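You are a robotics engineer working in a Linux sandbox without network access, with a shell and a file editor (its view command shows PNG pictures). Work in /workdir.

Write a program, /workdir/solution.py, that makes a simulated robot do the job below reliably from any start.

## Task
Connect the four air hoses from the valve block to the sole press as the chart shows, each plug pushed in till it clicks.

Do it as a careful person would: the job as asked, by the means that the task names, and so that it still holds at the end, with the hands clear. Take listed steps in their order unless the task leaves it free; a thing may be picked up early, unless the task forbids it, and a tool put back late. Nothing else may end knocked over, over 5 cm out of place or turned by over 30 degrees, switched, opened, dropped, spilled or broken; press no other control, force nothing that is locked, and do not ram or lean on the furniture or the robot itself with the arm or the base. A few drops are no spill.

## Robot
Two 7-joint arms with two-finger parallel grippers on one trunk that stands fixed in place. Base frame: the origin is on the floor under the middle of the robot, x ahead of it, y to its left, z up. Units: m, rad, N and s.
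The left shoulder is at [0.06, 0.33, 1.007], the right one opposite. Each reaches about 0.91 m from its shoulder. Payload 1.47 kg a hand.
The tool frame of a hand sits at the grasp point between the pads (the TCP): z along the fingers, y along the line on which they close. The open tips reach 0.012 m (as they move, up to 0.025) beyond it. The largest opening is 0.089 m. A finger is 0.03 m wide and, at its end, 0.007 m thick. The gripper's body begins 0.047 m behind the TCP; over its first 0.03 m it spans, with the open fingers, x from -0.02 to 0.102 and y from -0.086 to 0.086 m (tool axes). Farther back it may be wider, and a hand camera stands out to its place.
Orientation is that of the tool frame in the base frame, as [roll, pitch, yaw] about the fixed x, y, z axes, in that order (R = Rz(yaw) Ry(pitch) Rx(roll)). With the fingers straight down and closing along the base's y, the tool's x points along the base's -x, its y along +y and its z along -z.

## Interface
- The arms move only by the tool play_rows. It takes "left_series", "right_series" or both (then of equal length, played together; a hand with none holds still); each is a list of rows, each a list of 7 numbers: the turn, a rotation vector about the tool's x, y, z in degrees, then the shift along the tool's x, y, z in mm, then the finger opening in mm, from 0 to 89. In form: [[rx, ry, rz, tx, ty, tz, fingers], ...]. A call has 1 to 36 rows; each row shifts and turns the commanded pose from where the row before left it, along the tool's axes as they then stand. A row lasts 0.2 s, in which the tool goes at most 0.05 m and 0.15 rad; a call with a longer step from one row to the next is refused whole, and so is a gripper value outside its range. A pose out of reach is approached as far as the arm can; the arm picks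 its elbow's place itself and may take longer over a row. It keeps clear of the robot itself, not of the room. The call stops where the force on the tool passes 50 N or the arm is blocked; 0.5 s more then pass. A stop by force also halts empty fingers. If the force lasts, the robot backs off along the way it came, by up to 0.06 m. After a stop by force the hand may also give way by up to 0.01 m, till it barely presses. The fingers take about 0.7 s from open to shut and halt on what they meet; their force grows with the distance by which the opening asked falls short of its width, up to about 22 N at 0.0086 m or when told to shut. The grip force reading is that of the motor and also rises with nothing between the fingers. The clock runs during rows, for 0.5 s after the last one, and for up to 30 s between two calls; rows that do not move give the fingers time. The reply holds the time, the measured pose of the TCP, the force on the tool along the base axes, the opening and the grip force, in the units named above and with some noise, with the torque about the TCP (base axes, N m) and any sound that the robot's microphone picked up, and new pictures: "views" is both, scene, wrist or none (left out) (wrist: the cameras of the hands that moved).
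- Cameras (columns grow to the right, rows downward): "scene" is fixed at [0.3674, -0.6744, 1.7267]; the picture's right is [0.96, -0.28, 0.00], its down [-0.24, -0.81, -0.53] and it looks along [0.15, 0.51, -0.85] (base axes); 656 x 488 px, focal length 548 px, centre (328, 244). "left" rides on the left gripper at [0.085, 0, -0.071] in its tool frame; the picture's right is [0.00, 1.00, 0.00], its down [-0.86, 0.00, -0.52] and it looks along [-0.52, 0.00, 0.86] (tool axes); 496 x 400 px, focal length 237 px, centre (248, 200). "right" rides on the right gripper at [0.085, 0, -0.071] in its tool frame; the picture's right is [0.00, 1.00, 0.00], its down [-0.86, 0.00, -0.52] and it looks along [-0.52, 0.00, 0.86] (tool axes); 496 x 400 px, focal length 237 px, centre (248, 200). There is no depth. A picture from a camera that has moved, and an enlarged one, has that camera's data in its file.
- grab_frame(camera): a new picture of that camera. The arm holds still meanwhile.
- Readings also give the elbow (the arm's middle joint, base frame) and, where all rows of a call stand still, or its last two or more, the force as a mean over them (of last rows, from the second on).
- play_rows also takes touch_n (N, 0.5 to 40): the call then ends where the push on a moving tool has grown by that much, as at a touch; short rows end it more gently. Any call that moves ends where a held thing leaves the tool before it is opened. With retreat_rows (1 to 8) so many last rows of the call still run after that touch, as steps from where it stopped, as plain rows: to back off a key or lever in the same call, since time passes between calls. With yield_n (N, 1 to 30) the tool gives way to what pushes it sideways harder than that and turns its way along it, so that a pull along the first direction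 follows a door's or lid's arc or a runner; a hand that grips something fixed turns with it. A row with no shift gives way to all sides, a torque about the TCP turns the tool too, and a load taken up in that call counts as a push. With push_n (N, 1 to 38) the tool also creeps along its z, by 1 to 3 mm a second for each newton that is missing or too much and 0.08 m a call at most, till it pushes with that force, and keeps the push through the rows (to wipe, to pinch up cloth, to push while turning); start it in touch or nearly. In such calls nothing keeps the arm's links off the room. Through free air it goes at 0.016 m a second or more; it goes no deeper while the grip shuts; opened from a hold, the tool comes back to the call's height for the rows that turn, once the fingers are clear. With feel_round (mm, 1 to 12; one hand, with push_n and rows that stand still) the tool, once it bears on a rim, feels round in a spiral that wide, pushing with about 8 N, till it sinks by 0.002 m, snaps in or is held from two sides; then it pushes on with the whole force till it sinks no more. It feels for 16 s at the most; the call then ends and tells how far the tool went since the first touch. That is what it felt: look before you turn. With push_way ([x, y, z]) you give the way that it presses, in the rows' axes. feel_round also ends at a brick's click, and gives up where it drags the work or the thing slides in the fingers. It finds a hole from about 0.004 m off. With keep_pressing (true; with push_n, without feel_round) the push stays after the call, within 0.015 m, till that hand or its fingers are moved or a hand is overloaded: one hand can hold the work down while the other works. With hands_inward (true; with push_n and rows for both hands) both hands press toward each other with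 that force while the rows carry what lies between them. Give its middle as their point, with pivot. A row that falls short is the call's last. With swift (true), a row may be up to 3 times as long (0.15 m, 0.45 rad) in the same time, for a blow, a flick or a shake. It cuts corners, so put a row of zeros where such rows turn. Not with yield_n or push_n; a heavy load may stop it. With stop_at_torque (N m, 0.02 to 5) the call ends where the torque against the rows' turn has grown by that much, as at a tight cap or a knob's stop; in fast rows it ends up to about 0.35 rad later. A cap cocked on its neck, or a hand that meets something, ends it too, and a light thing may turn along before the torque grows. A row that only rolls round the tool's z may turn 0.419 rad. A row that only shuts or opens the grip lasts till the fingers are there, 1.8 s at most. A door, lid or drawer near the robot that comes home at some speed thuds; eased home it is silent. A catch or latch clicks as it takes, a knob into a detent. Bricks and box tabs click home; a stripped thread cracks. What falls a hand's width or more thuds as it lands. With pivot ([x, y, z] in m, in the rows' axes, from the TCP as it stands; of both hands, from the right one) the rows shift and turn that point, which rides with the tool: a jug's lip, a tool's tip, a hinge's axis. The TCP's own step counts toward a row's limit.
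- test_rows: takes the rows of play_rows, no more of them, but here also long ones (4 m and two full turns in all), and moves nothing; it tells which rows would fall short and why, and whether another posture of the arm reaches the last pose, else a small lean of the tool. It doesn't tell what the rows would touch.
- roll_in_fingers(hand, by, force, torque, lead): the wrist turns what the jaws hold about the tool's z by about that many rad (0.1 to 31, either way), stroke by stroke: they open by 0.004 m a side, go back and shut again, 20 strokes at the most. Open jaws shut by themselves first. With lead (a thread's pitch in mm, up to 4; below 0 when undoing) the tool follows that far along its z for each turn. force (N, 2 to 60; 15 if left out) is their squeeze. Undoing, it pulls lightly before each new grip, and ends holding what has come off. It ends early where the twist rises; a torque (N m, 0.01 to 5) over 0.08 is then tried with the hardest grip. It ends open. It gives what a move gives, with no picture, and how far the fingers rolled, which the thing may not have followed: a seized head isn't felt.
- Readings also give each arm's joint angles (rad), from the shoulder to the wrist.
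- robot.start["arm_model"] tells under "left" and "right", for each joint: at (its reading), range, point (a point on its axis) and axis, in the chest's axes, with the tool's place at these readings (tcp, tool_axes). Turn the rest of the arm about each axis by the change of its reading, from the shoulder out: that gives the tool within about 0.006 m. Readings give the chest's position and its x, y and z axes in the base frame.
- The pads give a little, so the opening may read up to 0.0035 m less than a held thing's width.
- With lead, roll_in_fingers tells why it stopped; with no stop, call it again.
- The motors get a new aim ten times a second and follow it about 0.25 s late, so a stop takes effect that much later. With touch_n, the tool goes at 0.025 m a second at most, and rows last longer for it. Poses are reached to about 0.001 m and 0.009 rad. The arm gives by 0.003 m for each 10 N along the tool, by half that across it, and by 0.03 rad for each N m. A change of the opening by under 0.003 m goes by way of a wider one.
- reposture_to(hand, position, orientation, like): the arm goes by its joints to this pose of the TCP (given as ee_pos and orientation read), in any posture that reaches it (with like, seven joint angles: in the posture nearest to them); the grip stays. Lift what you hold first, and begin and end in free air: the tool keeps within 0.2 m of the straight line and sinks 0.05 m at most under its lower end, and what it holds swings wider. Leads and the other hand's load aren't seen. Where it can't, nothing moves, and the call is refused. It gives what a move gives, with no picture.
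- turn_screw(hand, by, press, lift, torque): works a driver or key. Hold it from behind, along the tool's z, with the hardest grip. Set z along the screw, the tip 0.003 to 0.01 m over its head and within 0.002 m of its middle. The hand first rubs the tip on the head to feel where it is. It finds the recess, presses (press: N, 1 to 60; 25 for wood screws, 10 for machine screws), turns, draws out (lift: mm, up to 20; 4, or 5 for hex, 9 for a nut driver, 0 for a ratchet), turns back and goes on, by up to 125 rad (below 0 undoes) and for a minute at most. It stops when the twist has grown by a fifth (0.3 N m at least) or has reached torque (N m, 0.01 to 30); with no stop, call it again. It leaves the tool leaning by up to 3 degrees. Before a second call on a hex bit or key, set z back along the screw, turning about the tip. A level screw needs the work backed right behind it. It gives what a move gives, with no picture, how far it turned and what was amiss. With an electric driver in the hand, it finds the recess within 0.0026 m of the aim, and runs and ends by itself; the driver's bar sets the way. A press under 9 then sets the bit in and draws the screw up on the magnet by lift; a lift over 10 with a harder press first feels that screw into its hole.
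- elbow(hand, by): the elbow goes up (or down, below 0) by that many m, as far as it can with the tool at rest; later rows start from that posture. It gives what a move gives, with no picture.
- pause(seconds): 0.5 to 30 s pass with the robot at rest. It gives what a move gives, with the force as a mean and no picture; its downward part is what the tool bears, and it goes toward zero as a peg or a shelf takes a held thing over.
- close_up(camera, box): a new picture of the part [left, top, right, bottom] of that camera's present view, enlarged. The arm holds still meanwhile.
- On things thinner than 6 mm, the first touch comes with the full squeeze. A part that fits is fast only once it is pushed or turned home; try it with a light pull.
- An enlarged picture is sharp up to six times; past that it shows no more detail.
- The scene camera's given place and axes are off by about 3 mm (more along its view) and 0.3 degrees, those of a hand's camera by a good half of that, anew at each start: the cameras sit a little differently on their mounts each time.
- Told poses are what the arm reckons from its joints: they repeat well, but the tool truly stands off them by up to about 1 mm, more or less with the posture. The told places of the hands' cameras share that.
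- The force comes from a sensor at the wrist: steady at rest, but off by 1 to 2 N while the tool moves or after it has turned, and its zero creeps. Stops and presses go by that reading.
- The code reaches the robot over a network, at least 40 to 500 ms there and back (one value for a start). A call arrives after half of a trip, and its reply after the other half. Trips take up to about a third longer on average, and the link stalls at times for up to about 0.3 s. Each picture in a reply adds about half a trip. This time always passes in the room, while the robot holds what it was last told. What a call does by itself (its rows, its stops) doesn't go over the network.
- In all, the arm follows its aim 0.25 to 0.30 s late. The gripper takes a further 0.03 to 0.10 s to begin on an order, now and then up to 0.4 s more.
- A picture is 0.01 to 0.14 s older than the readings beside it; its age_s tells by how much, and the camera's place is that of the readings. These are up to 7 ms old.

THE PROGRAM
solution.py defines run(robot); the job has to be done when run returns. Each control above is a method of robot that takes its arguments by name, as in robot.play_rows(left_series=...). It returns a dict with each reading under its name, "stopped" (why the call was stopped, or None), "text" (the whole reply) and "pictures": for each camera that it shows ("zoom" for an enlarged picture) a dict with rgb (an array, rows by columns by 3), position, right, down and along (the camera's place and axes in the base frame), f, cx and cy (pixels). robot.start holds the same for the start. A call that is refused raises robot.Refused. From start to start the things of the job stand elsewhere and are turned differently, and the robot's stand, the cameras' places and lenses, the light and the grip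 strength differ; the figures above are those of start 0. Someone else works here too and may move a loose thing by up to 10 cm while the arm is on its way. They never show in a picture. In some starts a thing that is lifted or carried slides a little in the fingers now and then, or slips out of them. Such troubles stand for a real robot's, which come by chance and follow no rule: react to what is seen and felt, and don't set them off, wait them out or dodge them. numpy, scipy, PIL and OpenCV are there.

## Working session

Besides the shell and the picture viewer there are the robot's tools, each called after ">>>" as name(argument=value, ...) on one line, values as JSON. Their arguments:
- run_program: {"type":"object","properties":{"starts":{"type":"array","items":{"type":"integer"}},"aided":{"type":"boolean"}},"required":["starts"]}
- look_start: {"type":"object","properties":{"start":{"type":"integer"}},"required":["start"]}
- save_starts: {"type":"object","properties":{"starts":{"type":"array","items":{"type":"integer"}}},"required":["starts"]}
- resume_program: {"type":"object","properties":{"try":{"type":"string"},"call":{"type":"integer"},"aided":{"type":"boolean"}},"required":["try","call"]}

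Start 0 reads:
clock: 0.0
left_ee_pos: [0.3788, 0.0971, 1.1745]
left_orientation: [3.141, 0.0, 3.14]
left_ft_force: [0.0, 0.0, 0.0]
left_torque: [0.0, 0.0, 0.0]
left_grip_width: 0.0887
left_grip_force: 0.1
left_joint angles: [0.833, -0.222, -0.166, 1.672, -0.037, 1.689, -2.478]
left_elbow: [0.0571, 0.3462, 1.3039]
right_ee_pos: [0.3219, -0.2226, 1.1635]
right_orientation: [3.141, 0.0, 3.141]
right_ft_force: [0.0, 0.0, 0.0]
right_torque: [0.0, 0.0, 0.0]
right_grip_width: 0.0887
right_grip_force: 0.1
right_joint angles: [1.173, -0.696, -0.442, 1.986, -0.284, 1.794, -2.381]
right_elbow: [0.0219, -0.478, 1.2621]
chest position: [0.0001, -0.0, 1.0069]
chest axes: [[1.0, -0.0002, 0.0], [0.0002, 1.0, 0.0], [0.0, 0.0, 1.0]]
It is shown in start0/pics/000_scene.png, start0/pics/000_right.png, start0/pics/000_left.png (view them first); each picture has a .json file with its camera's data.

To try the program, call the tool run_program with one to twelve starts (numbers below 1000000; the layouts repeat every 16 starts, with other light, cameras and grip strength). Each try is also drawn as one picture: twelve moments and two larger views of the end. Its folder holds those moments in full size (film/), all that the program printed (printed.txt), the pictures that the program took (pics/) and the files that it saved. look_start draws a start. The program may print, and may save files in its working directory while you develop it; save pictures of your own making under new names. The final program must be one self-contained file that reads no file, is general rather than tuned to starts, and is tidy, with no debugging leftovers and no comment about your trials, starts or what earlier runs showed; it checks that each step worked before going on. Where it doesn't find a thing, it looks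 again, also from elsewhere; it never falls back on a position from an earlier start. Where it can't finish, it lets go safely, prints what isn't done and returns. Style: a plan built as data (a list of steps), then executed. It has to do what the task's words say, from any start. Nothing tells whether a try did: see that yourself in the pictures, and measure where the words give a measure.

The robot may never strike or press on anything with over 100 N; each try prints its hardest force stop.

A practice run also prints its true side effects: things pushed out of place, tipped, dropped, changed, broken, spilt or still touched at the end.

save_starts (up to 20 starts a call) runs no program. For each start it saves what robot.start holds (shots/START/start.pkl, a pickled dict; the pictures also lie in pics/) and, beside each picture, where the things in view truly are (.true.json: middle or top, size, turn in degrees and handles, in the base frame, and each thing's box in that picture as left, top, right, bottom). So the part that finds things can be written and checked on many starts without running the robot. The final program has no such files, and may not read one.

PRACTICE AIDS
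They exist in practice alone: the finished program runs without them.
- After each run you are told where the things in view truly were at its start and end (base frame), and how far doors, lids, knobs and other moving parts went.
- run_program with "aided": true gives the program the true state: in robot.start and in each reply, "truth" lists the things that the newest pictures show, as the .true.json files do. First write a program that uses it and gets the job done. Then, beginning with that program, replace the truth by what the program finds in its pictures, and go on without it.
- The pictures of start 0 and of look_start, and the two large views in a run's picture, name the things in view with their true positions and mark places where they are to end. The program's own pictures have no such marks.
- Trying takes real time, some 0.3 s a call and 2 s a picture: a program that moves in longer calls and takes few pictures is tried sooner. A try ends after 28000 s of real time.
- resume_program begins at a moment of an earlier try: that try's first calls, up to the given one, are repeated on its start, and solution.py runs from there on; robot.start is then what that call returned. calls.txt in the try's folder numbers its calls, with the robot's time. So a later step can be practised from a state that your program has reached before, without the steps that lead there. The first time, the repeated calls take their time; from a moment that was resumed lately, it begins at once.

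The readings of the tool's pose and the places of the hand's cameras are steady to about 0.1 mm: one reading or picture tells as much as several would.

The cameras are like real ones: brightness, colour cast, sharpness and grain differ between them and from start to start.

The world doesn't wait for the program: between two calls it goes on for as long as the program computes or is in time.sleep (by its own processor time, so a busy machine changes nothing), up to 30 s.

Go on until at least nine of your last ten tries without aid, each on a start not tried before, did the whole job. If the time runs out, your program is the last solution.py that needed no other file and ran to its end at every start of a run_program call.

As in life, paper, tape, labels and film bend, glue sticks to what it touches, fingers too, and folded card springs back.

```bash
cd /workdir; ls -laR . | head -50; cat start0/pics/*.json; nproc; free -g; python3 -c "import cv2, scipy, numpy; print(cv2.__version__, scipy.__version__, numpy.__version__)"
```

```text
.:
total 16
drwxr-xr-x  4 agent agent 4096 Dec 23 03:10 .
drwxr-xr-x 22 root  root  4096 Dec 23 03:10 ..
drwxr-xr-x  2 agent agent 4096 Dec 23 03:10 pics
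drwxr-xr-x  3 agent agent 4096 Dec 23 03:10 start0

./pics:
total 8
drwxr-xr-x 2 agent agent 4096 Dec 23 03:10 .
drwxr-xr-x 4 agent agent 4096 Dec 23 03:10 ..

./start0:
total 12
drwxr-xr-x 3 agent agent 4096 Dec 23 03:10 .
drwxr-xr-x 4 agent agent 4096 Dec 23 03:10 ..
drwxr-xr-x 2 agent agent 4096 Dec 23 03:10 pics

./start0/pics:
total 980
drwxr-xr-x 2 agent agent   4096 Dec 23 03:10 .
drwxr-xr-x 3 agent agent   4096 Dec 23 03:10 ..
-rw-r--r-- 1 agent agent    196 Jan  1  1970 000_left.json
-rw-r--r-- 1 agent agent 295807 Jan  1  1970 000_left.png
-rw-r--r-- 1 agent agent    192 Jan  1  1970 000_right.json
-rw-r--r-- 1 agent agent 262121 Jan  1  1970 000_right.png
-rw-r--r-- 1 agent agent    197 Jan  1  1970 000_scene.json
-rw-r--r-- 1 agent agent 419746 Jan  1  1970 000_scene.png
{"position": [0.2937, 0.0971, 1.2464], "right": [0.0025, 1.0, 0.0004], "down": [0.8563, -0.0024, 0.5165], "along": [0.5165, -0.0009, -0.8563], "f": 237.0, "cx": 248.0, "cy": 200.0, "age_s": 0.048}{"position": [0.2367, -0.2228, 1.2349], "right": [0.0014, 1.0, 0.0009], "down": [0.856, -0.0017, 0.517], "along": [0.517, 0.0001, -0.856], "f": 237.0, "cx": 248.0, "cy": 200.0, "age_s": 0.041}{"position": [0.3674, -0.6744, 1.7267], "right": [0.959, -0.2833, 0.0], "down": [-0.2399, -0.8123, -0.5316], "along": [0.1506, 0.5098, -0.847], "f": 547.5, "cx": 328.0, "cy": 244.0, "age_s": 0.083}2
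               total        used        free      shared  buff/cache   available
Mem:               3           0           3           0           0           3
Swap:              0           0           0
4.12.0 1.16.1 2.3.5
```

View /workdir/start0/pics/000_scene.png

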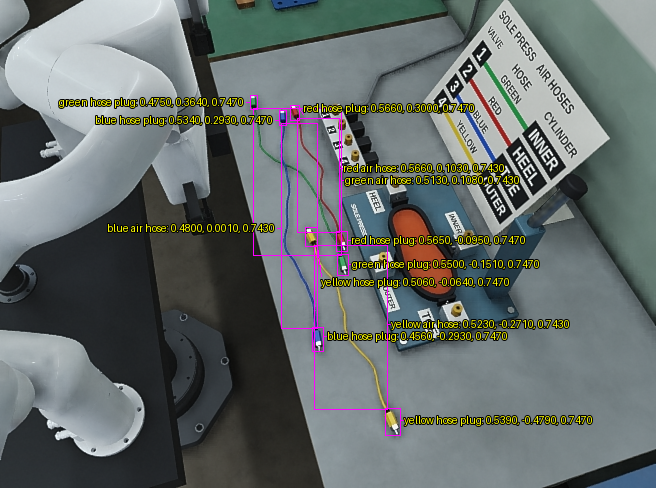

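View /workdir/start0/pics/000_right.png

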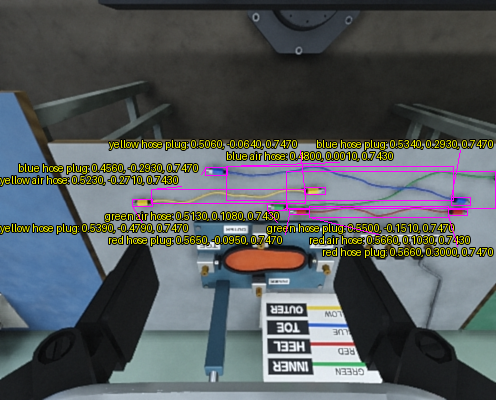

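View /workdir/start0/pics/000_left.png

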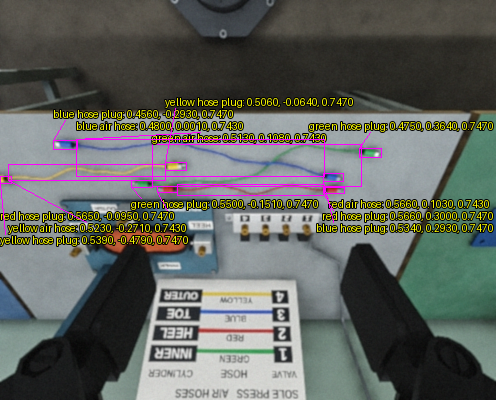

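>>> save_starts(starts=[0,1,2,3,4,5,6,7,8,9,10,11,12,13,14,15,16,17,18,19])

```text
shots/0: start.pkl, pics/000_scene.true.json, pics/000_right.true.json, pics/000_left.true.json
shots/1: start.pkl, pics/000_scene.true.json, pics/000_right.true.json, pics/000_left.true.json
shots/2: start.pkl, pics/000_scene.true.json, pics/000_right.true.json, pics/000_left.true.json
shots/3: start.pkl, pics/000_scene.true.json, pics/000_right.true.json, pics/000_left.true.json
shots/4: start.pkl, pics/000_scene.true.json, pics/000_right.true.json, pics/000_left.true.json
shots/5: start.pkl, pics/000_scene.true.json, pics/000_right.true.json, pics/000_left.true.json
shots/6: start.pkl, pics/000_scene.true.json, pics/000_right.true.json, pics/000_left.true.json
shots/7: start.pkl, pics/000_scene.true.json, pics/000_right.true.json, pics/000_left.true.json
shots/8: start.pkl, pics/000_scene.true.json, pics/000_right.true.json, pics/000_left.true.json
shots/9: start.pkl, pics/000_scene.true.json, pics/000_right.true.json, pics/000_left.true.json
shots/10: start.pkl, pics/000_scene.true.json, pics/000_right.true.json, pics/000_left.true.json
shots/11: start.pkl, pics/000_scene.true.json, pics/000_right.true.json, pics/000_left.true.json
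shots/12: start.pkl, pics/000_scene.true.json, pics/000_right.true.json, pics/000_left.true.json
shots/13: start.pkl, pics/000_scene.true.json, pics/000_right.true.json, pics/000_left.true.json
shots/14: start.pkl, pics/000_scene.true.json, pics/000_right.true.json, pics/000_left.true.json
shots/15: start.pkl, pics/000_scene.true.json, pics/000_right.true.json, pics/000_left.true.json
shots/16: start.pkl, pics/000_scene.true.json, pics/000_right.true.json, pics/000_left.true.json
shots/17: start.pkl, pics/000_scene.true.json, pics/000_right.true.json, pics/000_left.true.json
shots/18: start.pkl, pics/000_scene.true.json, pics/000_right.true.json, pics/000_left.true.json
shots/19: start.pkl, pics/000_scene.true.json, pics/000_right.true.json, pics/000_left.true.json
```

```bash
cd /workdir; ls shots/0/pics; cat shots/0/pics/000_scene.true.json; python3 -c "
import pickle
d=pickle.load(open('shots/0/start.pkl','rb'))
for k,v in d.items():
    if k=='pictures':
        for c,p in v.items(): print(c,{a:(b if a!='rgb' else b.shape) for a,b in p.items()})
    else: print(k,':',v)
"
```

```text
000_left.json
000_left.png
000_left.true.json
000_right.json
000_right.png
000_right.true.json
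000_scene.json
000_scene.png
000_scene.true.json
{"time_s": 0.0, "things": [{"name": "green air hose", "centre": [0.513, 0.108, 0.743], "corners": [[0.552, -0.129, 0.747], [0.472, 0.342, 0.747], [0.472, 0.342, 0.747], [0.552, -0.129, 0.747]], "top_z": 0.747, "box": [253, 108, 341, 255]}, {"name": "green hose plug", "centre": [0.475, 0.364, 0.747], "size": [0.014, 0.016, 0.048], "yaw": -6.0, "tilt": 90, "foot_top_z": [0.74, 0.754], "box": [250, 95, 257, 109]}, {"name": "green hose plug", "centre": [0.55, -0.151, 0.747], "size": [0.014, 0.016, 0.048], "yaw": -8.0, "tilt": 90, "foot_top_z": [0.74, 0.754], "box": [337, 254, 348, 275]}, {"name": "red air hose", "centre": [0.566, 0.103, 0.743], "corners": [[0.565, -0.074, 0.747], [0.566, 0.278, 0.747], [0.566, 0.278, 0.747], [0.565, -0.074, 0.747]], "top_z": 0.747, "box": [297, 118, 339, 232]}, {"name": "red hose plug", "centre": [0.566, 0.3, 0.747], "size": [0.014, 0.016, 0.048], "yaw": -139.0, "tilt": 90, "foot_top_z": [0.74, 0.754], "box": [290, 105, 299, 120]}, {"name": "red hose plug", "centre": [0.565, -0.095, 0.747], "size": [0.014, 0.016, 0.048], "yaw": -127.0, "tilt": 90, "foot_top_z": [0.74, 0.754], "box": [336, 231, 347, 251]}, {"name": "blue air hose", "centre": [0.48, 0.001, 0.743], "corners": [[0.53, 0.272, 0.747], [0.53, 0.272, 0.747], [0.458, -0.272, 0.747], [0.458, -0.272, 0.747]], "top_z": 0.747, "box": [281, 123, 317, 328]}, {"name": "blue hose plug", "centre": [0.534, 0.293, 0.747], "size": [0.014, 0.016, 0.048], "yaw": 176.0, "tilt": 90, "foot_top_z": [0.74, 0.754], "box": [279, 110, 286, 125]}, {"name": "blue hose plug", "centre": [0.456, -0.293, 0.747], "size": [0.014, 0.016, 0.048], "yaw": 148.0, "tilt": 90, "foot_top_z": [0.74, 0.754], "box": [312, 327, 323, 351]}, {"name": "yellow air hose", "centre":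 [0.523, -0.271, 0.743], "corners": [[0.537, -0.457, 0.747], [0.507, -0.086, 0.747], [0.507, -0.086, 0.747], [0.537, -0.457, 0.747]], "top_z": 0.747, "box": [314, 245, 387, 409]}, {"name": "yellow hose plug", "centre": [0.506, -0.064, 0.747], "size": [0.014, 0.016, 0.048], "yaw": -132.0, "tilt": 90, "foot_top_z": [0.74, 0.754], "box": [305, 227, 317, 246]}, {"name": "yellow hose plug", "centre": [0.539, -0.479, 0.747], "size": [0.014, 0.016, 0.048], "yaw": -146.0, "tilt": 90, "foot_top_z": [0.74, 0.754], "box": [385, 408, 400, 435]}]}stopped : None
text : clock: 0.0
left_ee_pos: [0.3788, 0.0971, 1.1745]
left_orientation: [3.141, 0.0, 3.14]
left_ft_force: [0.0, 0.0, 0.0]
left_torque: [0.0, 0.0, 0.0]
left_grip_width: 0.0887
left_grip_force: 0.1
left_joint angles: [0.833, -0.222, -0.166, 1.672, -0.037, 1.689, -2.478]
left_elbow: [0.0571, 0.3462, 1.3039]
right_ee_pos: [0.3219, -0.2226, 1.1635]
right_orientation: [3.141, 0.0, 3.141]
right_ft_force: [0.0, 0.0, 0.0]
right_torque: [0.0, 0.0, 0.0]
right_grip_width: 0.0887
right_grip_force: 0.1
right_joint angles: [1.173, -0.696, -0.442, 1.986, -0.284, 1.794, -2.381]
right_elbow: [0.0219, -0.478, 1.2621]
chest position: [0.0001, -0.0, 1.0069]
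chest axes: [[1.0, -0.0002, 0.0], [0.0002, 1.0, 0.0], [0.0, 0.0, 1.0]]
clock : 0.0
left_ee_pos : [0.3788, 0.0971, 1.1745]
left_orientation : [3.141, 0.0, 3.14]
left_ft_force : [0.0, 0.0, 0.0]
left_torque : [0.0, 0.0, 0.0]
left_grip_width : 0.0887
left_grip_force : 0.1
left_joint angles : [0.833, -0.222, -0.166, 1.672, -0.037, 1.689, -2.478]
left_elbow : [0.0571, 0.3462, 1.3039]
right_ee_pos : [0.3219, -0.2226, 1.1635]
right_orientation : [3.141, 0.0, 3.141]
right_ft_force : [0.0, 0.0, 0.0]
right_torque : [0.0, 0.0, 0.0]
right_grip_width : 0.0887
right_grip_force : 0.1
right_joint angles : [1.173, -0.696, -0.442, 1.986, -0.284, 1.794, -2.381]
right_elbow : [0.0219, -0.478, 1.2621]
chest position : [0.0001, -0.0, 1.0069]
chest axes : [[1.0, -0.0002, 0.0], [0.0002, 1.0, 0.0], [0.0, 0.0, 1.0]]
scene {'position': array([ 0.3674, -0.6744,  1.7267]), 'right': array([ 0.959 , -0.2833,  0.    ]), 'down': array([-0.2399, -0.8123, -0.5316]), 'along': array([ 0.1506,  0.5098, -0.847 ]), 'f': 547.5, 'cx': 328.0, 'cy': 244.0, 'age_s': 0.083, 'rgb': (488, 656, 3)}
right {'position': array([ 0.2367, -0.2228,  1.2349]), 'right': array([1.4e-03, 1.0e+00, 9.0e-04]), 'down': array([ 0.856 , -0.0017,  0.517 ]), 'along': array([ 5.17e-01,  1.00e-04, -8.56e-01]), 'f': 237.0, 'cx': 248.0, 'cy': 200.0, 'age_s': 0.041, 'rgb': (400, 496, 3)}
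left {'position': array([0.2937, 0.0971, 1.2464]), 'right': array([2.5e-03, 1.0e+00, 4.0e-04]), 'down': array([ 0.8563, -0.0024,  0.5165]), 'along': array([ 0.5165, -0.0009, -0.8563]), 'f': 237.0, 'cx': 248.0, 'cy': 200.0, 'age_s': 0.048, 'rgb': (400, 496, 3)}
arm_model : {'left': {'at': [0.83182, -0.22183, -0.16616, 1.6715, -0.03613, 1.68913, -2.47784], 'range': [[-3.05433, 3.05433], [-2.02458, 2.05949], [-3.05433, 3.05433], [-0.05236, 3.15905], [-3.05433, 3.05433], [-1.65806, 3.10669], [-3.05433, 3.05433]], 'point': [[0.06, 0.33, 0.0], [0.06, 0.33, 0.0], [0.0166, 0.3776, 0.2858], [0.057, 0.3461, 0.2972], [0.3192, 0.144, 0.4144], [0.3192, 0.144, 0.4144], [0.3789, 0.0971, 0.3174]], 'axis': [[0.0, 0.0, -1.0], [0.7391, 0.6736, 0.0], [0.1481, -0.1626, -0.9755], [0.6203, 0.7835, -0.0364], [-0.7812, 0.613, -0.1177], [0.6174, 0.7867, -0.0006], [0.0007, 0.0002, 1.0]], 'slides': [False, False, False, False, False, False, False], 'tcp': [0.3788, 0.0971, 0.1676], 'tool_axes': [[-1.0, 0.0016, 0.0007], [0.0016, 1.0, -0.0002], [-0.0007, -0.0002, -1.0]]}, 'right': {'at': [1.17286, -0.69551, -0.44139, 1.98601, -0.28397, 1.79333, -2.38063], 'range': [[-3.05433, 3.05433], [-2.02458, 2.05949], [-3.05433, 3.05433], [-0.05236, 3.15905], [-3.05433, 3.05433], [-1.65806, 3.10669], [-3.05433, 3.05433]], 'point': [[0.06, -0.33, 0.0], [0.06, -0.33, 0.0], [-0.0128, -0.5031, 0.2249], [0.022, -0.4782, 0.2554], [0.2672, -0.275, 0.4034], [0.2672, -0.275, 0.4034], [0.3222, -0.2226, 0.3064]], 'axis': [[0.0, 0.0, 1.0], [-0.9218, 0.3876, 0.0], [-0.2484, -0.5907, 0.7677], [-0.7064, 0.6528, 0.2738], [0.7067, 0.6723, 0.2205], [-0.6893, 0.7245, 0.0005], [-0.0005, 0.0002, -1.0]], 'slides': [False, False, False, False, False, False, False], 'tcp': [0.3221, -0.2226, 0.1566], 'tool_axes': [[-1.0, 0.0004, 0.0005],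 [0.0004, 1.0, 0.0002], [-0.0005, 0.0002, -1.0]]}}
```

```bash
cd /workdir; mkdir -p dev; cat > dev/mont.py <<'E'
import sys,cv2,numpy as np
def mont(ims,cols,out,scale=1):
    ims=[cv2.imread(i) if isinstance(i,str) else i for i in ims]
    ims=[cv2.resize(i,None,fx=scale,fy=scale,interpolation=cv2.INTER_AREA if scale<1 else cv2.INTER_CUBIC) for i in ims]
    h=max(i.shape[0] for i in ims);w=max(i.shape[1] for i in ims)
    rows=(len(ims)+cols-1)//cols
    M=np.zeros((rows*h,cols*w,3),np.uint8)
    for k,i in enumerate(ims):
        if i.ndim==2:i=cv2.cvtColor(i,cv2.COLOR_GRAY2BGR)
        M[k//cols*h:k//cols*h+i.shape[0],k%cols*w:k%cols*w+i.shape[1]]=i
    cv2.imwrite(out,M)
if __name__=='__main__':
    mont(sys.argv[4:],int(sys.argv[2]),sys.argv[1],float(sys.argv[3]))
E
python3 dev/mont.py pics/a.png 3 1 shots/{0,1,2,3,4,5}/pics/000_scene.png
python3 dev/mont.py pics/b.png 3 1 shots/{6,7,8,9,10,11}/pics/000_scene.png
python3 dev/mont.py pics/c.png 3 1 shots/{12,13,14,15,16,17}/pics/000_scene.png
```

```text
(no output)
```

View /workdir/pics/a.png

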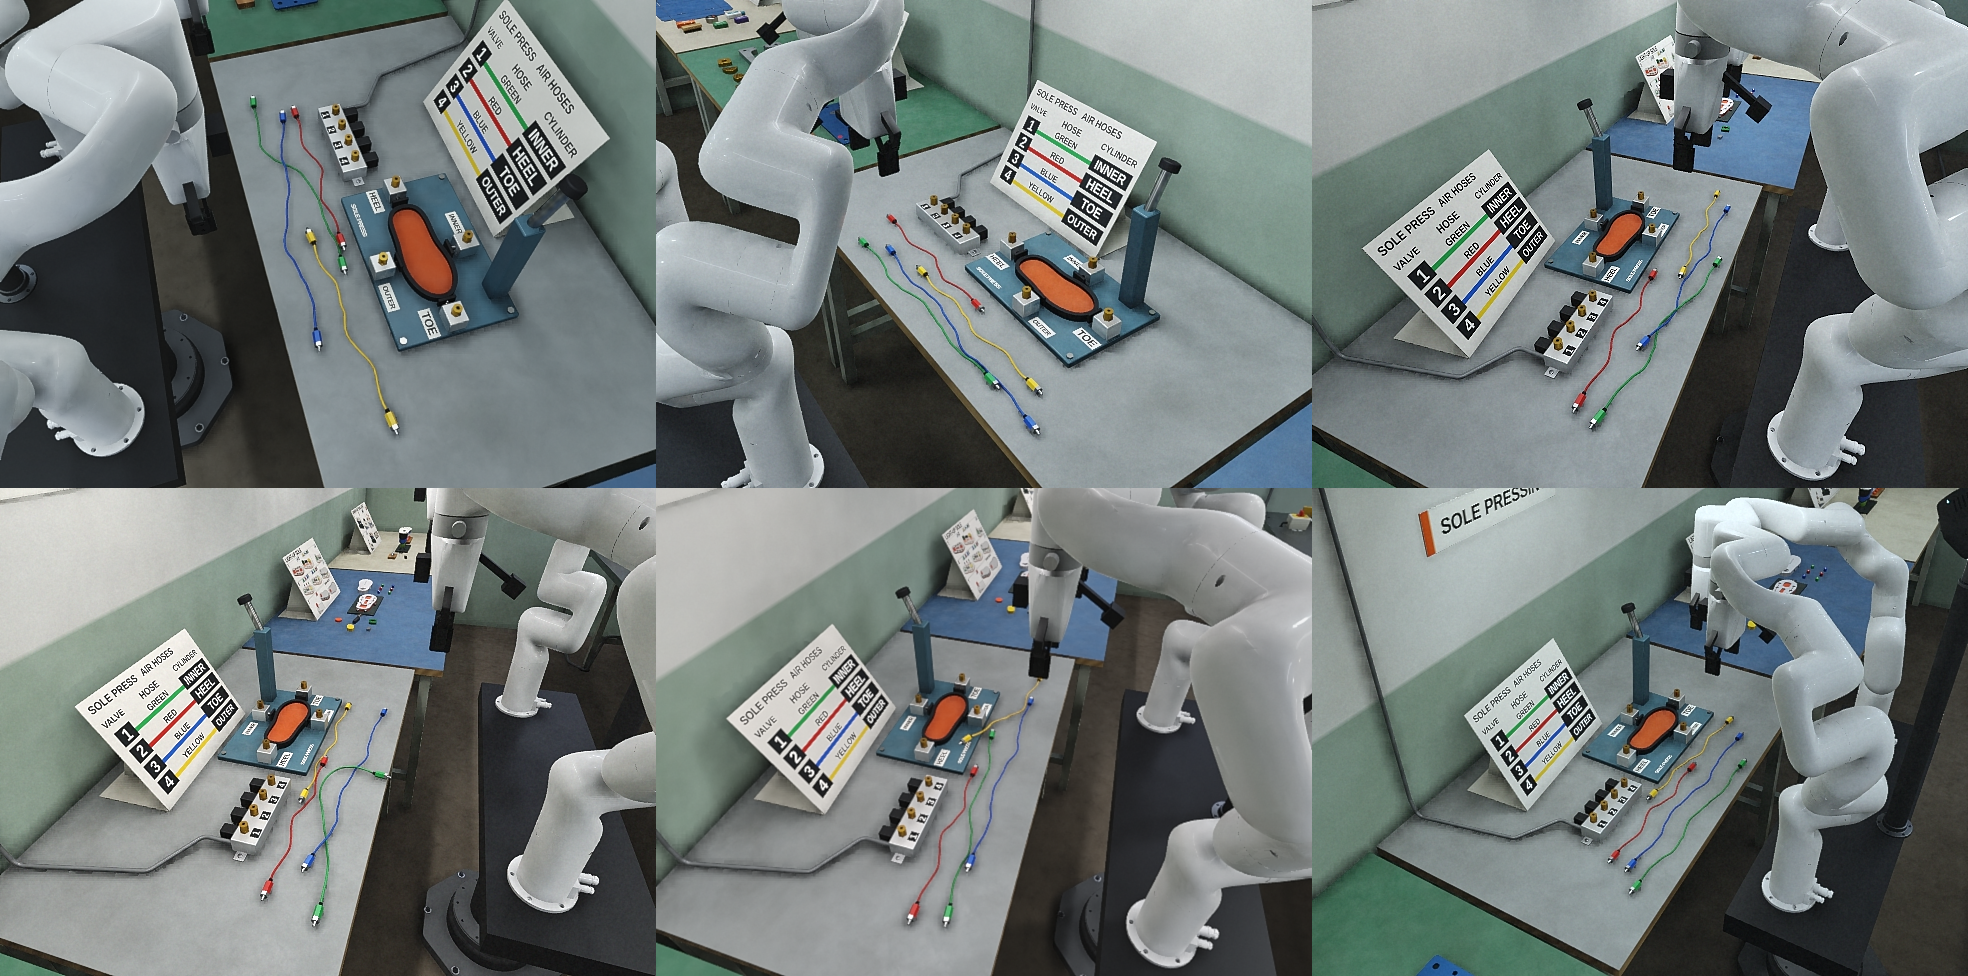

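View /workdir/pics/b.png

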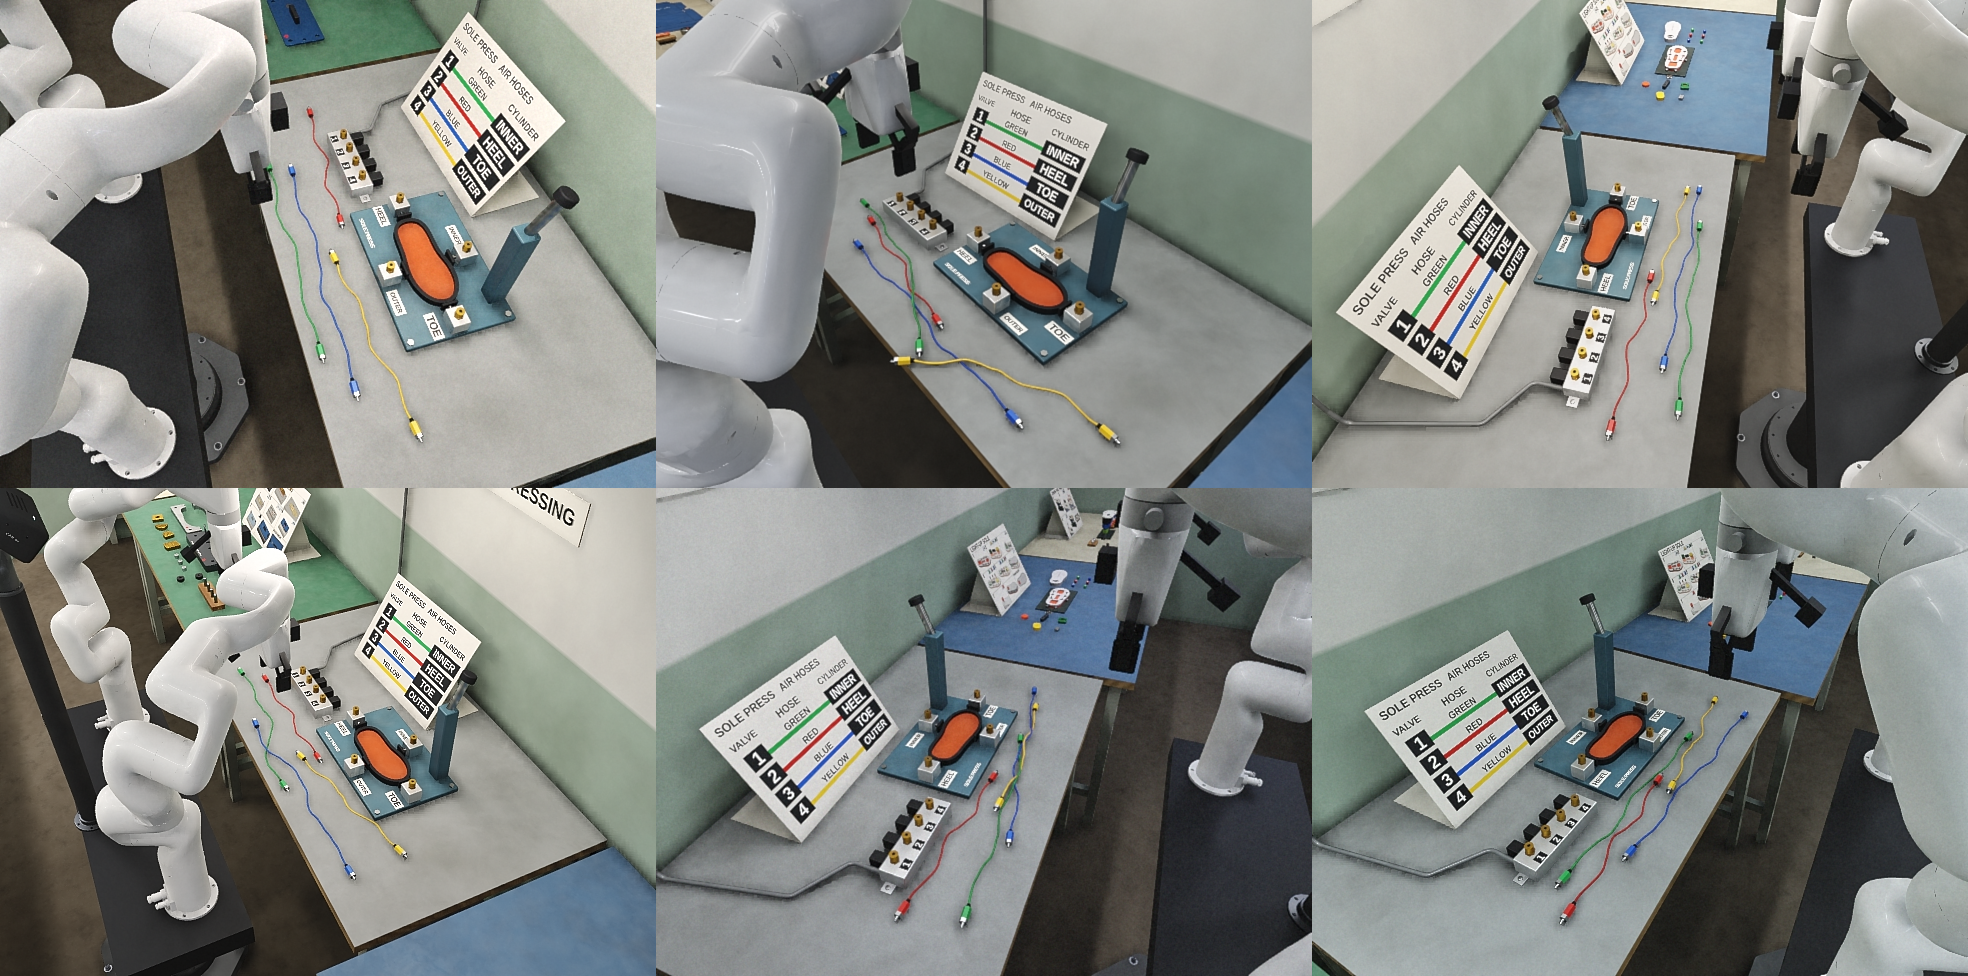

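View /workdir/pics/c.png

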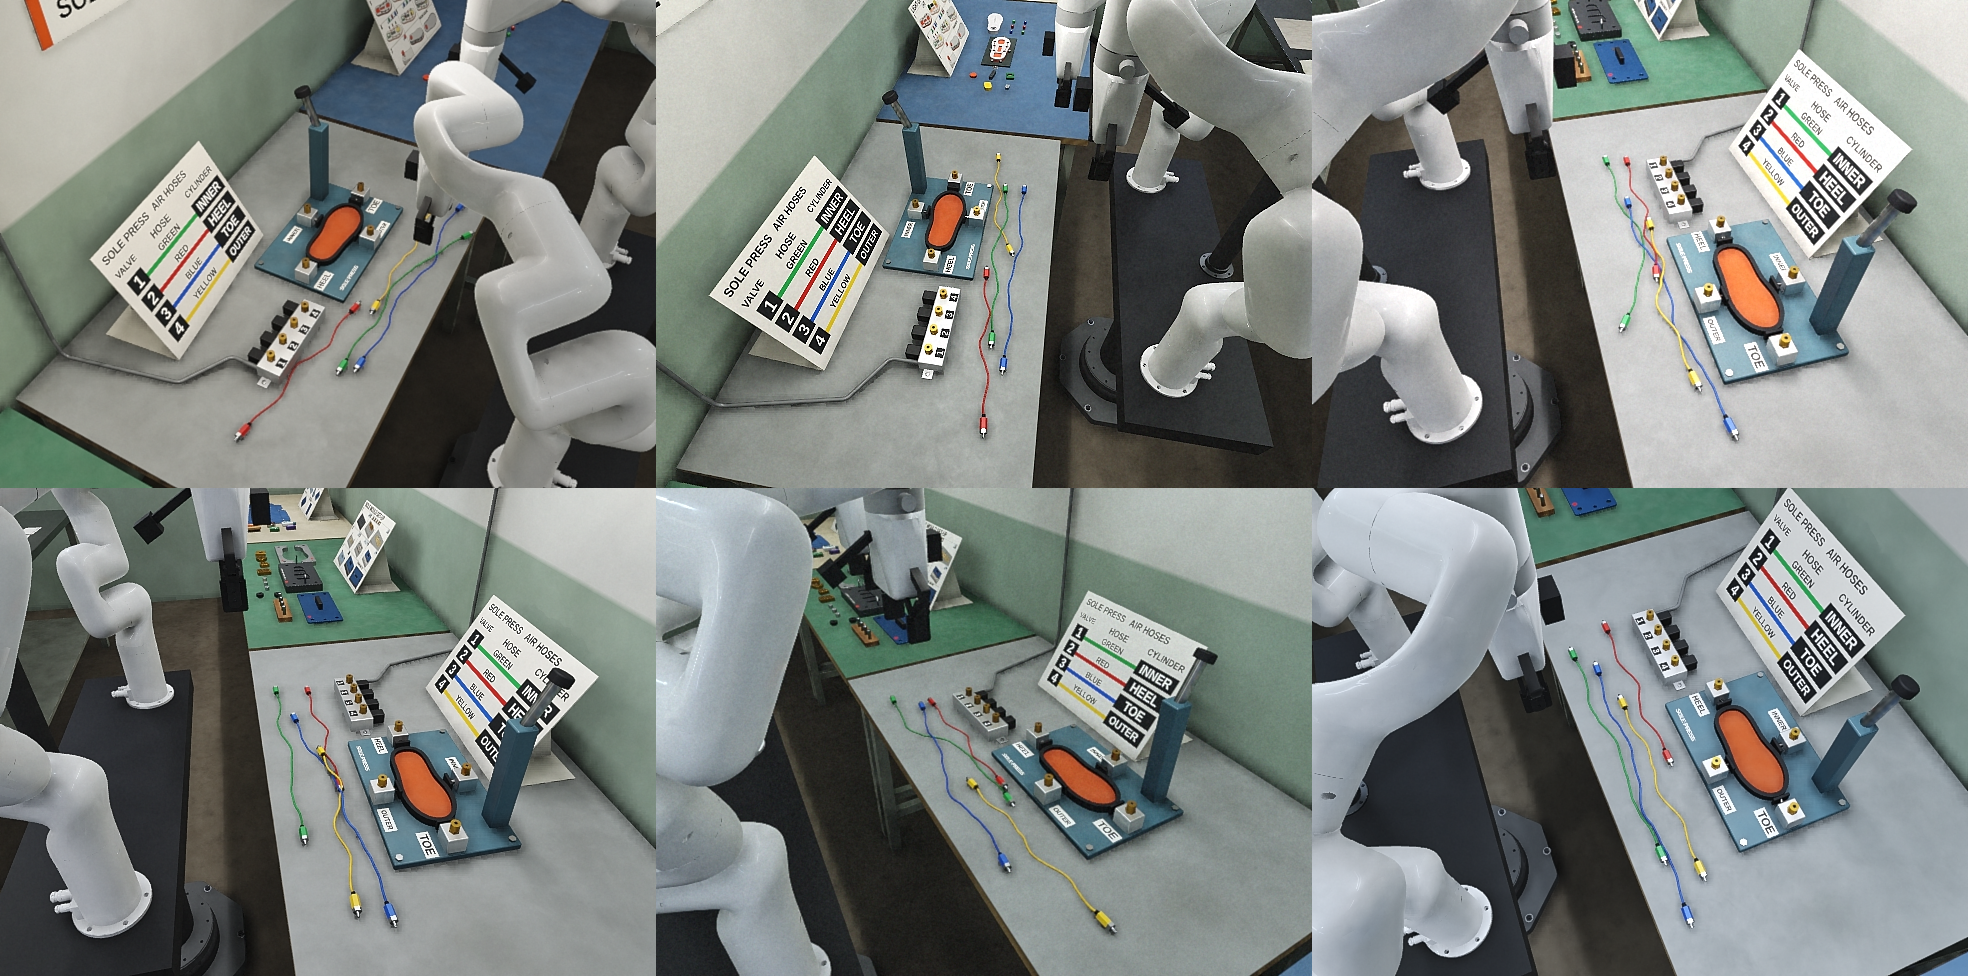

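```bash
cd /workdir; python3 -c "
import json,pickle
for s in range(20):
    d=pickle.load(open(f'shots/{s}/start.pkl','rb'))
    print(s,d['left_ee_pos'],d['right_ee_pos'],d['chest position'],d['pictures']['scene']['position'],d['pictures']['scene']['f'],d['pictures']['left']['f'],d['pictures']['right']['f'])
    T={}
    for c in ['scene','left','right']:
        for t in json.load(open(f'shots/{s}/pics/000_{c}.true.json'))['things']:
            T[(t['name'],tuple(t['centre']))]=t
    print('    ',' '.join(k[0][0]+str(list(k[1])).replace(' ','')+('' if t.get('tilt')==90 else str(t.get('tilt'))) for k,t in T.items() if 'air hose' not in k[0]))
"
python3 - <<'E'
import cv2
im=cv2.imread('/workdir/shots/14/pics/000_scene.png')
cv2.imwrite('/workdir/pics/a.png',cv2.resize(im[130:450,270:560],None,fx=4,fy=4,interpolation=cv2.INTER_CUBIC))
E
```

```text
0 [0.3788, 0.0971, 1.1745] [0.3219, -0.2226, 1.1635] [0.0001, -0.0, 1.0069] [ 0.3674 -0.6744  1.7267] 547.5 237.0 237.0
     g[0.475,0.364,0.747] g[0.55,-0.151,0.747] r[0.566,0.3,0.747] r[0.565,-0.095,0.747] b[0.534,0.293,0.747] b[0.456,-0.293,0.747] y[0.506,-0.064,0.747] y[0.539,-0.479,0.747]
1 [0.3811, 0.0902, 1.2241] [0.3247, -0.2194, 1.2044] [0.0001, -0.0001, 1.007] [-0.0443 -1.0604  1.6989] 670.4 237.0 237.0
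     g[0.449,0.178,0.747] g[0.454,-0.357,0.747] r[0.551,0.229,0.747] r[0.55,-0.167,0.747] b[0.488,0.115,0.747] b[0.454,-0.48,0.747] y[0.51,0.003,0.747] y[0.511,-0.412,0.747]
2 [0.3501, 0.1746, 1.1827] [0.3707, -0.1262, 1.199] [-0.0001, -0.0001, 1.0071] [0.1794 0.7983 1.4996] 432.9 237.0 237.0
     g[0.416,0.435,0.747] g[0.33,-0.09,0.747] r[0.464,0.42,0.747] r[0.469,0.024,0.747] b[0.407,0.24,0.748]87 b[0.37,-0.351,0.747] y[0.403,-0.011,0.747] y[0.423,-0.426,0.747]
3 [0.3205, 0.2253, 1.1847] [0.3685, -0.1333, 1.2487] [0.0, -0.0001, 1.0071] [0.3204 0.914  1.4624] 422.1 237.0 237.0
     g[0.458,0.513,0.747] g[0.411,0.11,0.747] r[0.566,0.49,0.747] r[0.567,0.094,0.747] b[0.509,0.412,0.748]87 b[0.455,-0.18,0.747] y[0.579,0.233,0.747] y[0.569,-0.183,0.747]
4 [0.3573, 0.1613, 1.1927] [0.3461, -0.1826, 1.1791] [-0.0, -0.0001, 1.007] [0.2782 0.7731 1.5553] 426.9 237.0 237.0
     g[0.453,0.418,0.747] g[0.516,-0.112,0.747] r[0.519,0.434,0.747] r[0.521,0.038,0.747] b[0.448,0.298,0.747] b[0.444,-0.298,0.747] y[0.575,-0.051,0.763] y[0.44,-0.436,0.747]
5 [0.3076, 0.2425, 1.2438] [0.4889, -0.0699, 1.1495] [0.0001, -0.0001, 1.0071] [-0.1308  1.3724  1.9688] 670.4 237.0 237.0
     g[0.372,0.501,0.747] g[0.327,-0.033,0.747] r[0.463,0.446,0.747] r[0.445,0.051,0.747] b[0.414,0.45,0.747] b[0.383,-0.145,0.747] y[0.487,0.208,0.747] y[0.442,-0.205,0.747]
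6 [0.3742, 0.1159, 1.2374] [0.3679, -0.1343, 1.1782] [0.0001, -0.0, 1.0073] [ 0.3227 -0.6456  1.7312] 507.1 237.0 237.0
     g[0.444,0.275,0.747] g[0.428,-0.26,0.747] r[0.604,0.441,0.747] r[0.569,0.047,0.747] b[0.498,0.242,0.747] b[0.47,-0.353,0.747] y[0.523,-0.045,0.747] y[0.555,-0.46,0.747]
7 [0.3641, 0.1455, 1.1487] [0.3688, -0.1321, 1.1931] [0.0001, 0.0, 1.007] [ 0.0638 -0.7271  1.5696] 527.4 237.0 237.0
     g[0.543,0.377,0.747] g[0.385,-0.127,0.747] r[0.518,0.297,0.747] r[0.453,-0.093,0.747] b[0.445,0.234,0.747] b[0.426,-0.362,0.747] y[0.342,-0.133,0.747]85 y[0.532,-0.484,0.747]
8 [0.313, 0.0676, 1.2467] [0.3322, -0.2073, 1.2165] [0.0001, -0.0, 1.007] [0.4284 0.6459 1.6593] 460.5 237.0 237.0
     g[0.435,0.248,0.747] g[0.465,-0.287,0.747] r[0.559,0.317,0.747] r[0.561,-0.078,0.747] b[0.483,0.156,0.747] b[0.487,-0.44,0.747] y[0.538,-0.013,0.747] y[0.523,-0.428,0.747]
9 [0.365, 0.1429, 1.2426] [0.3577, -0.1601, 1.1699] [-0.0001, 0.0001, 1.0069] [-0.0205 -1.2554  2.0606] 670.4 237.0 237.0
     g[0.44,0.415,0.747] g[0.382,-0.105,0.747] r[0.499,0.35,0.747] r[0.507,-0.045,0.747] b[0.398,0.162,0.747] b[0.42,-0.426,0.747] y[0.465,-0.017,0.747] y[0.558,-0.422,0.747]
10 [0.3149, 0.0557, 1.234] [0.3304, -0.2097, 1.2381] [-0.0001, 0.0001, 1.0069] [0.296  0.6293 1.504 ] 447.7 237.0 237.0
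     g[0.488,0.231,0.747] g[0.553,-0.3,0.747] r[0.601,0.263,0.747] r[0.569,-0.131,0.747] b[0.47,0.036,0.747] b[0.586,-0.546,0.747] y[0.526,-0.048,0.747] y[0.557,-0.46,0.747]
11 [0.36, 0.1543, 1.1941] [0.3762, -0.109, 1.2174] [-0.0001, 0.0, 1.0069] [0.1914 0.7281 1.4906] 451.0 237.0 237.0
     g[0.576,0.343,0.747] g[0.553,-0.192,0.747] r[0.526,0.396,0.747] r[0.546,0.001,0.747] b[0.497,0.227,0.747] b[0.455,-0.367,0.747] y[0.507,0.013,0.747] y[0.56,-0.399,0.747]
12 [0.3425, 0.19, 1.169] [0.3788, -0.0984, 1.2114] [0.0001, -0.0001, 1.0072] [0.1387 0.9775 1.901 ] 633.3 237.0 237.0
     g[0.469,0.272,0.747] g[0.358,-0.242,0.747] r[0.578,0.5,0.747] r[0.515,0.109,0.747] b[0.438,0.249,0.747] b[0.412,-0.341,0.747] y[0.474,0.089,0.747] y[0.476,-0.326,0.747]
13 [0.3199, 0.2255, 1.244] [0.3792, -0.0945, 1.165] [-0.0001, 0.0, 1.0071] [0.4117 0.7975 1.6734] 425.8 237.0 237.0
     g[0.47,0.323,0.747] g[0.508,-0.207,0.747] r[0.457,0.522,0.747] r[0.514,0.13,0.747] b[0.434,0.383,0.747] b[0.447,-0.213,0.747] y[0.46,0.042,0.747] y[0.552,-0.358,0.747]
14 [0.3198, 0.0247, 1.2493] [0.2931, -0.2591, 1.2075] [-0.0001, -0.0, 1.007] [ 0.2855 -0.807   1.5932] 517.2 237.0 237.0
     g[0.473,0.277,0.747] g[0.402,-0.237,0.747] r[0.526,0.262,0.747] r[0.497,-0.131,0.748]87 b[0.491,0.103,0.748]88 b[0.528,-0.489,0.747] y[0.523,0.019,0.747] y[0.498,-0.39,0.747]
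15 [0.3132, 0.0662, 1.2473] [0.3226, -0.2214, 1.2275] [0.0001, -0.0001, 1.007] [ 0.3254 -0.8649  1.4584] 479.0 237.0 237.0
     g[0.404,0.285,0.747] g[0.398,-0.25,0.747] r[0.491,0.267,0.747] r[0.496,-0.129,0.747] b[0.436,0.142,0.747] b[0.513,-0.446,0.747] y[0.478,-0.007,0.748]84 y[0.461,-0.417,0.747]
16 [0.3768, 0.1058, 1.1819] [0.3541, -0.1682, 1.192] [0.0001, 0.0001, 1.0069] [ 0.1337 -0.8059  1.4605] 487.6 237.0 237.0
     g[0.475,0.364,0.747] g[0.55,-0.151,0.747] r[0.566,0.3,0.747] r[0.565,-0.095,0.747] b[0.534,0.293,0.747] b[0.456,-0.293,0.747] y[0.506,-0.064,0.747] y[0.539,-0.478,0.747]
17 [0.3158, 0.0535, 1.2362] [0.3152, -0.2321, 1.2478] [0.0001, -0.0, 1.007] [ 0.3001 -0.6471  1.7618] 536.8 237.0 237.0
     g[0.449,0.178,0.747] g[0.454,-0.357,0.747] r[0.551,0.229,0.747] r[0.55,-0.167,0.747] b[0.488,0.115,0.747] b[0.454,-0.48,0.747] y[0.51,0.003,0.747] y[0.511,-0.412,0.747]
18 [0.3525, 0.171, 1.1755] [0.3765, -0.1055, 1.202] [0.0, -0.0002, 1.007] [ 0.296  -0.7021  1.653 ] 489.9 237.0 237.0
     g[0.416,0.435,0.747] g[0.33,-0.09,0.747] r[0.464,0.42,0.747] r[0.469,0.024,0.747] b[0.407,0.24,0.748]87 b[0.37,-0.351,0.747] y[0.403,-0.011,0.747] y[0.423,-0.426,0.747]
19 [0.3358, 0.2004, 1.2074] [0.3144, -0.0605, 1.2252] [0.0001, -0.0002, 1.007] [ 0.0646 -0.7901  1.6692] 670.4 237.0 237.0
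     g[0.458,0.513,0.747] g[0.411,0.11,0.747] r[0.566,0.49,0.747] r[0.567,0.094,0.747] b[0.509,0.412,0.748]87 b[0.455,-0.18,0.747] y[0.579,0.233,0.747] y[0.569,-0.183,0.747]
```

View /workdir/pics/a.png

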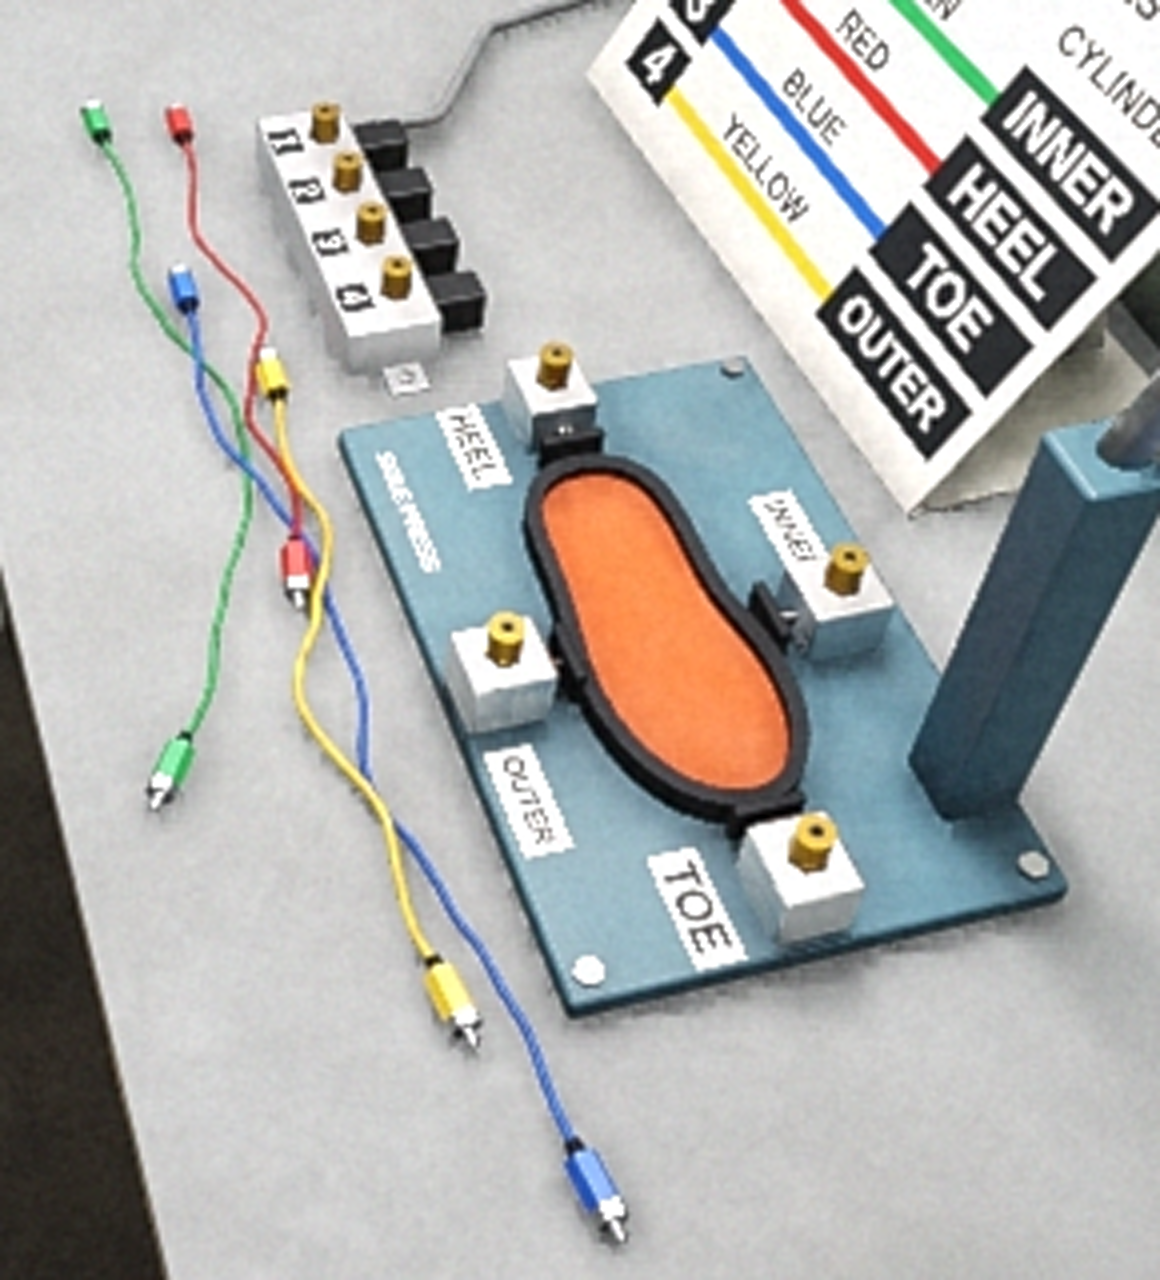

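```bash
cd /workdir; cat > solution.py <<'E'
import numpy as np, pickle, time, os
from scipy.spatial.transform import Rotation as Rot
np.set_printoptions(precision=4,suppress=True)
def pose(r,h):
    return np.array(r[h+'_ee_pos']),Rot.from_euler('xyz',r[h+'_orientation']).as_matrix()
def run(robot):
    print(os.getcwd(), os.listdir('.'), [a for a in dir(robot) if not a.startswith('_')])
    r=robot.start
    S={'r':r}
    def go(h,p,R,g=89,**k):
        p0,R0=pose(S['r'],h)
        w=Rot.from_matrix(R0.T@R).as_rotvec()
        n=int(max(np.linalg.norm(p-p0)/0.04,np.linalg.norm(w)/0.13))+1
        rows=[]
        for i in range(n):
            Ri=R0@Rot.from_rotvec(w*i/n).as_matrix()
            rows.append([*np.degrees(w/n),*(Ri.T@(p-p0)/n*1000),g])
        rows=[[float(x) for x in q] for q in rows]
        print(robot.test_rows(**{h+'_series':rows}))
        S['r']=r=robot.play_rows(**{h+'_series':rows},**k)
        p1,R1=pose(r,h)
        print('err',p1-p,Rot.from_matrix(R.T@R1).as_rotvec(),r['stopped'],r['clock'],r[h+'_joint angles'])
        return r
    pics=[]
    def snap(h,box=None):
        r=robot.grab_frame(camera=h) if box is None else robot.close_up(camera=h,box=box)
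        print({k:v for k,v in r.items() if k!='pictures'})
        for c,p in r['pictures'].items():
            print(c,{a:(b if a!='rgb' else b.shape) for a,b in p.items()}); pics.append(p)
    D=np.diag([-1.,1,-1])
    Rv=Rot.from_euler('y',20,degrees=True).as_matrix()@D
    r=go('left',np.array([0.62,0.2,0.92]),Rv); print(r['text'])
    snap('left'); snap('left',[124,100,372,300])
    go('left',np.array([0.60,0.2,0.86]),D,14)
    snap('left'); snap('left',[124,100,372,300]);snap('left',[186,150,310,250])
    go('left',np.array([0.56,0.3,0.82]),Rv,60)
    snap('left'); snap('left',[186,150,310,250])
    snap('scene')
    go('right',np.array([0.68,-0.18,1.0]),Rv,89)
    snap('right')
    go('right',np.array([0.60,-0.18,0.95]),D,89)
    snap('right')
    pickle.dump(pics,open('pics.pkl','wb'))
E
```

```text
(no output)
```

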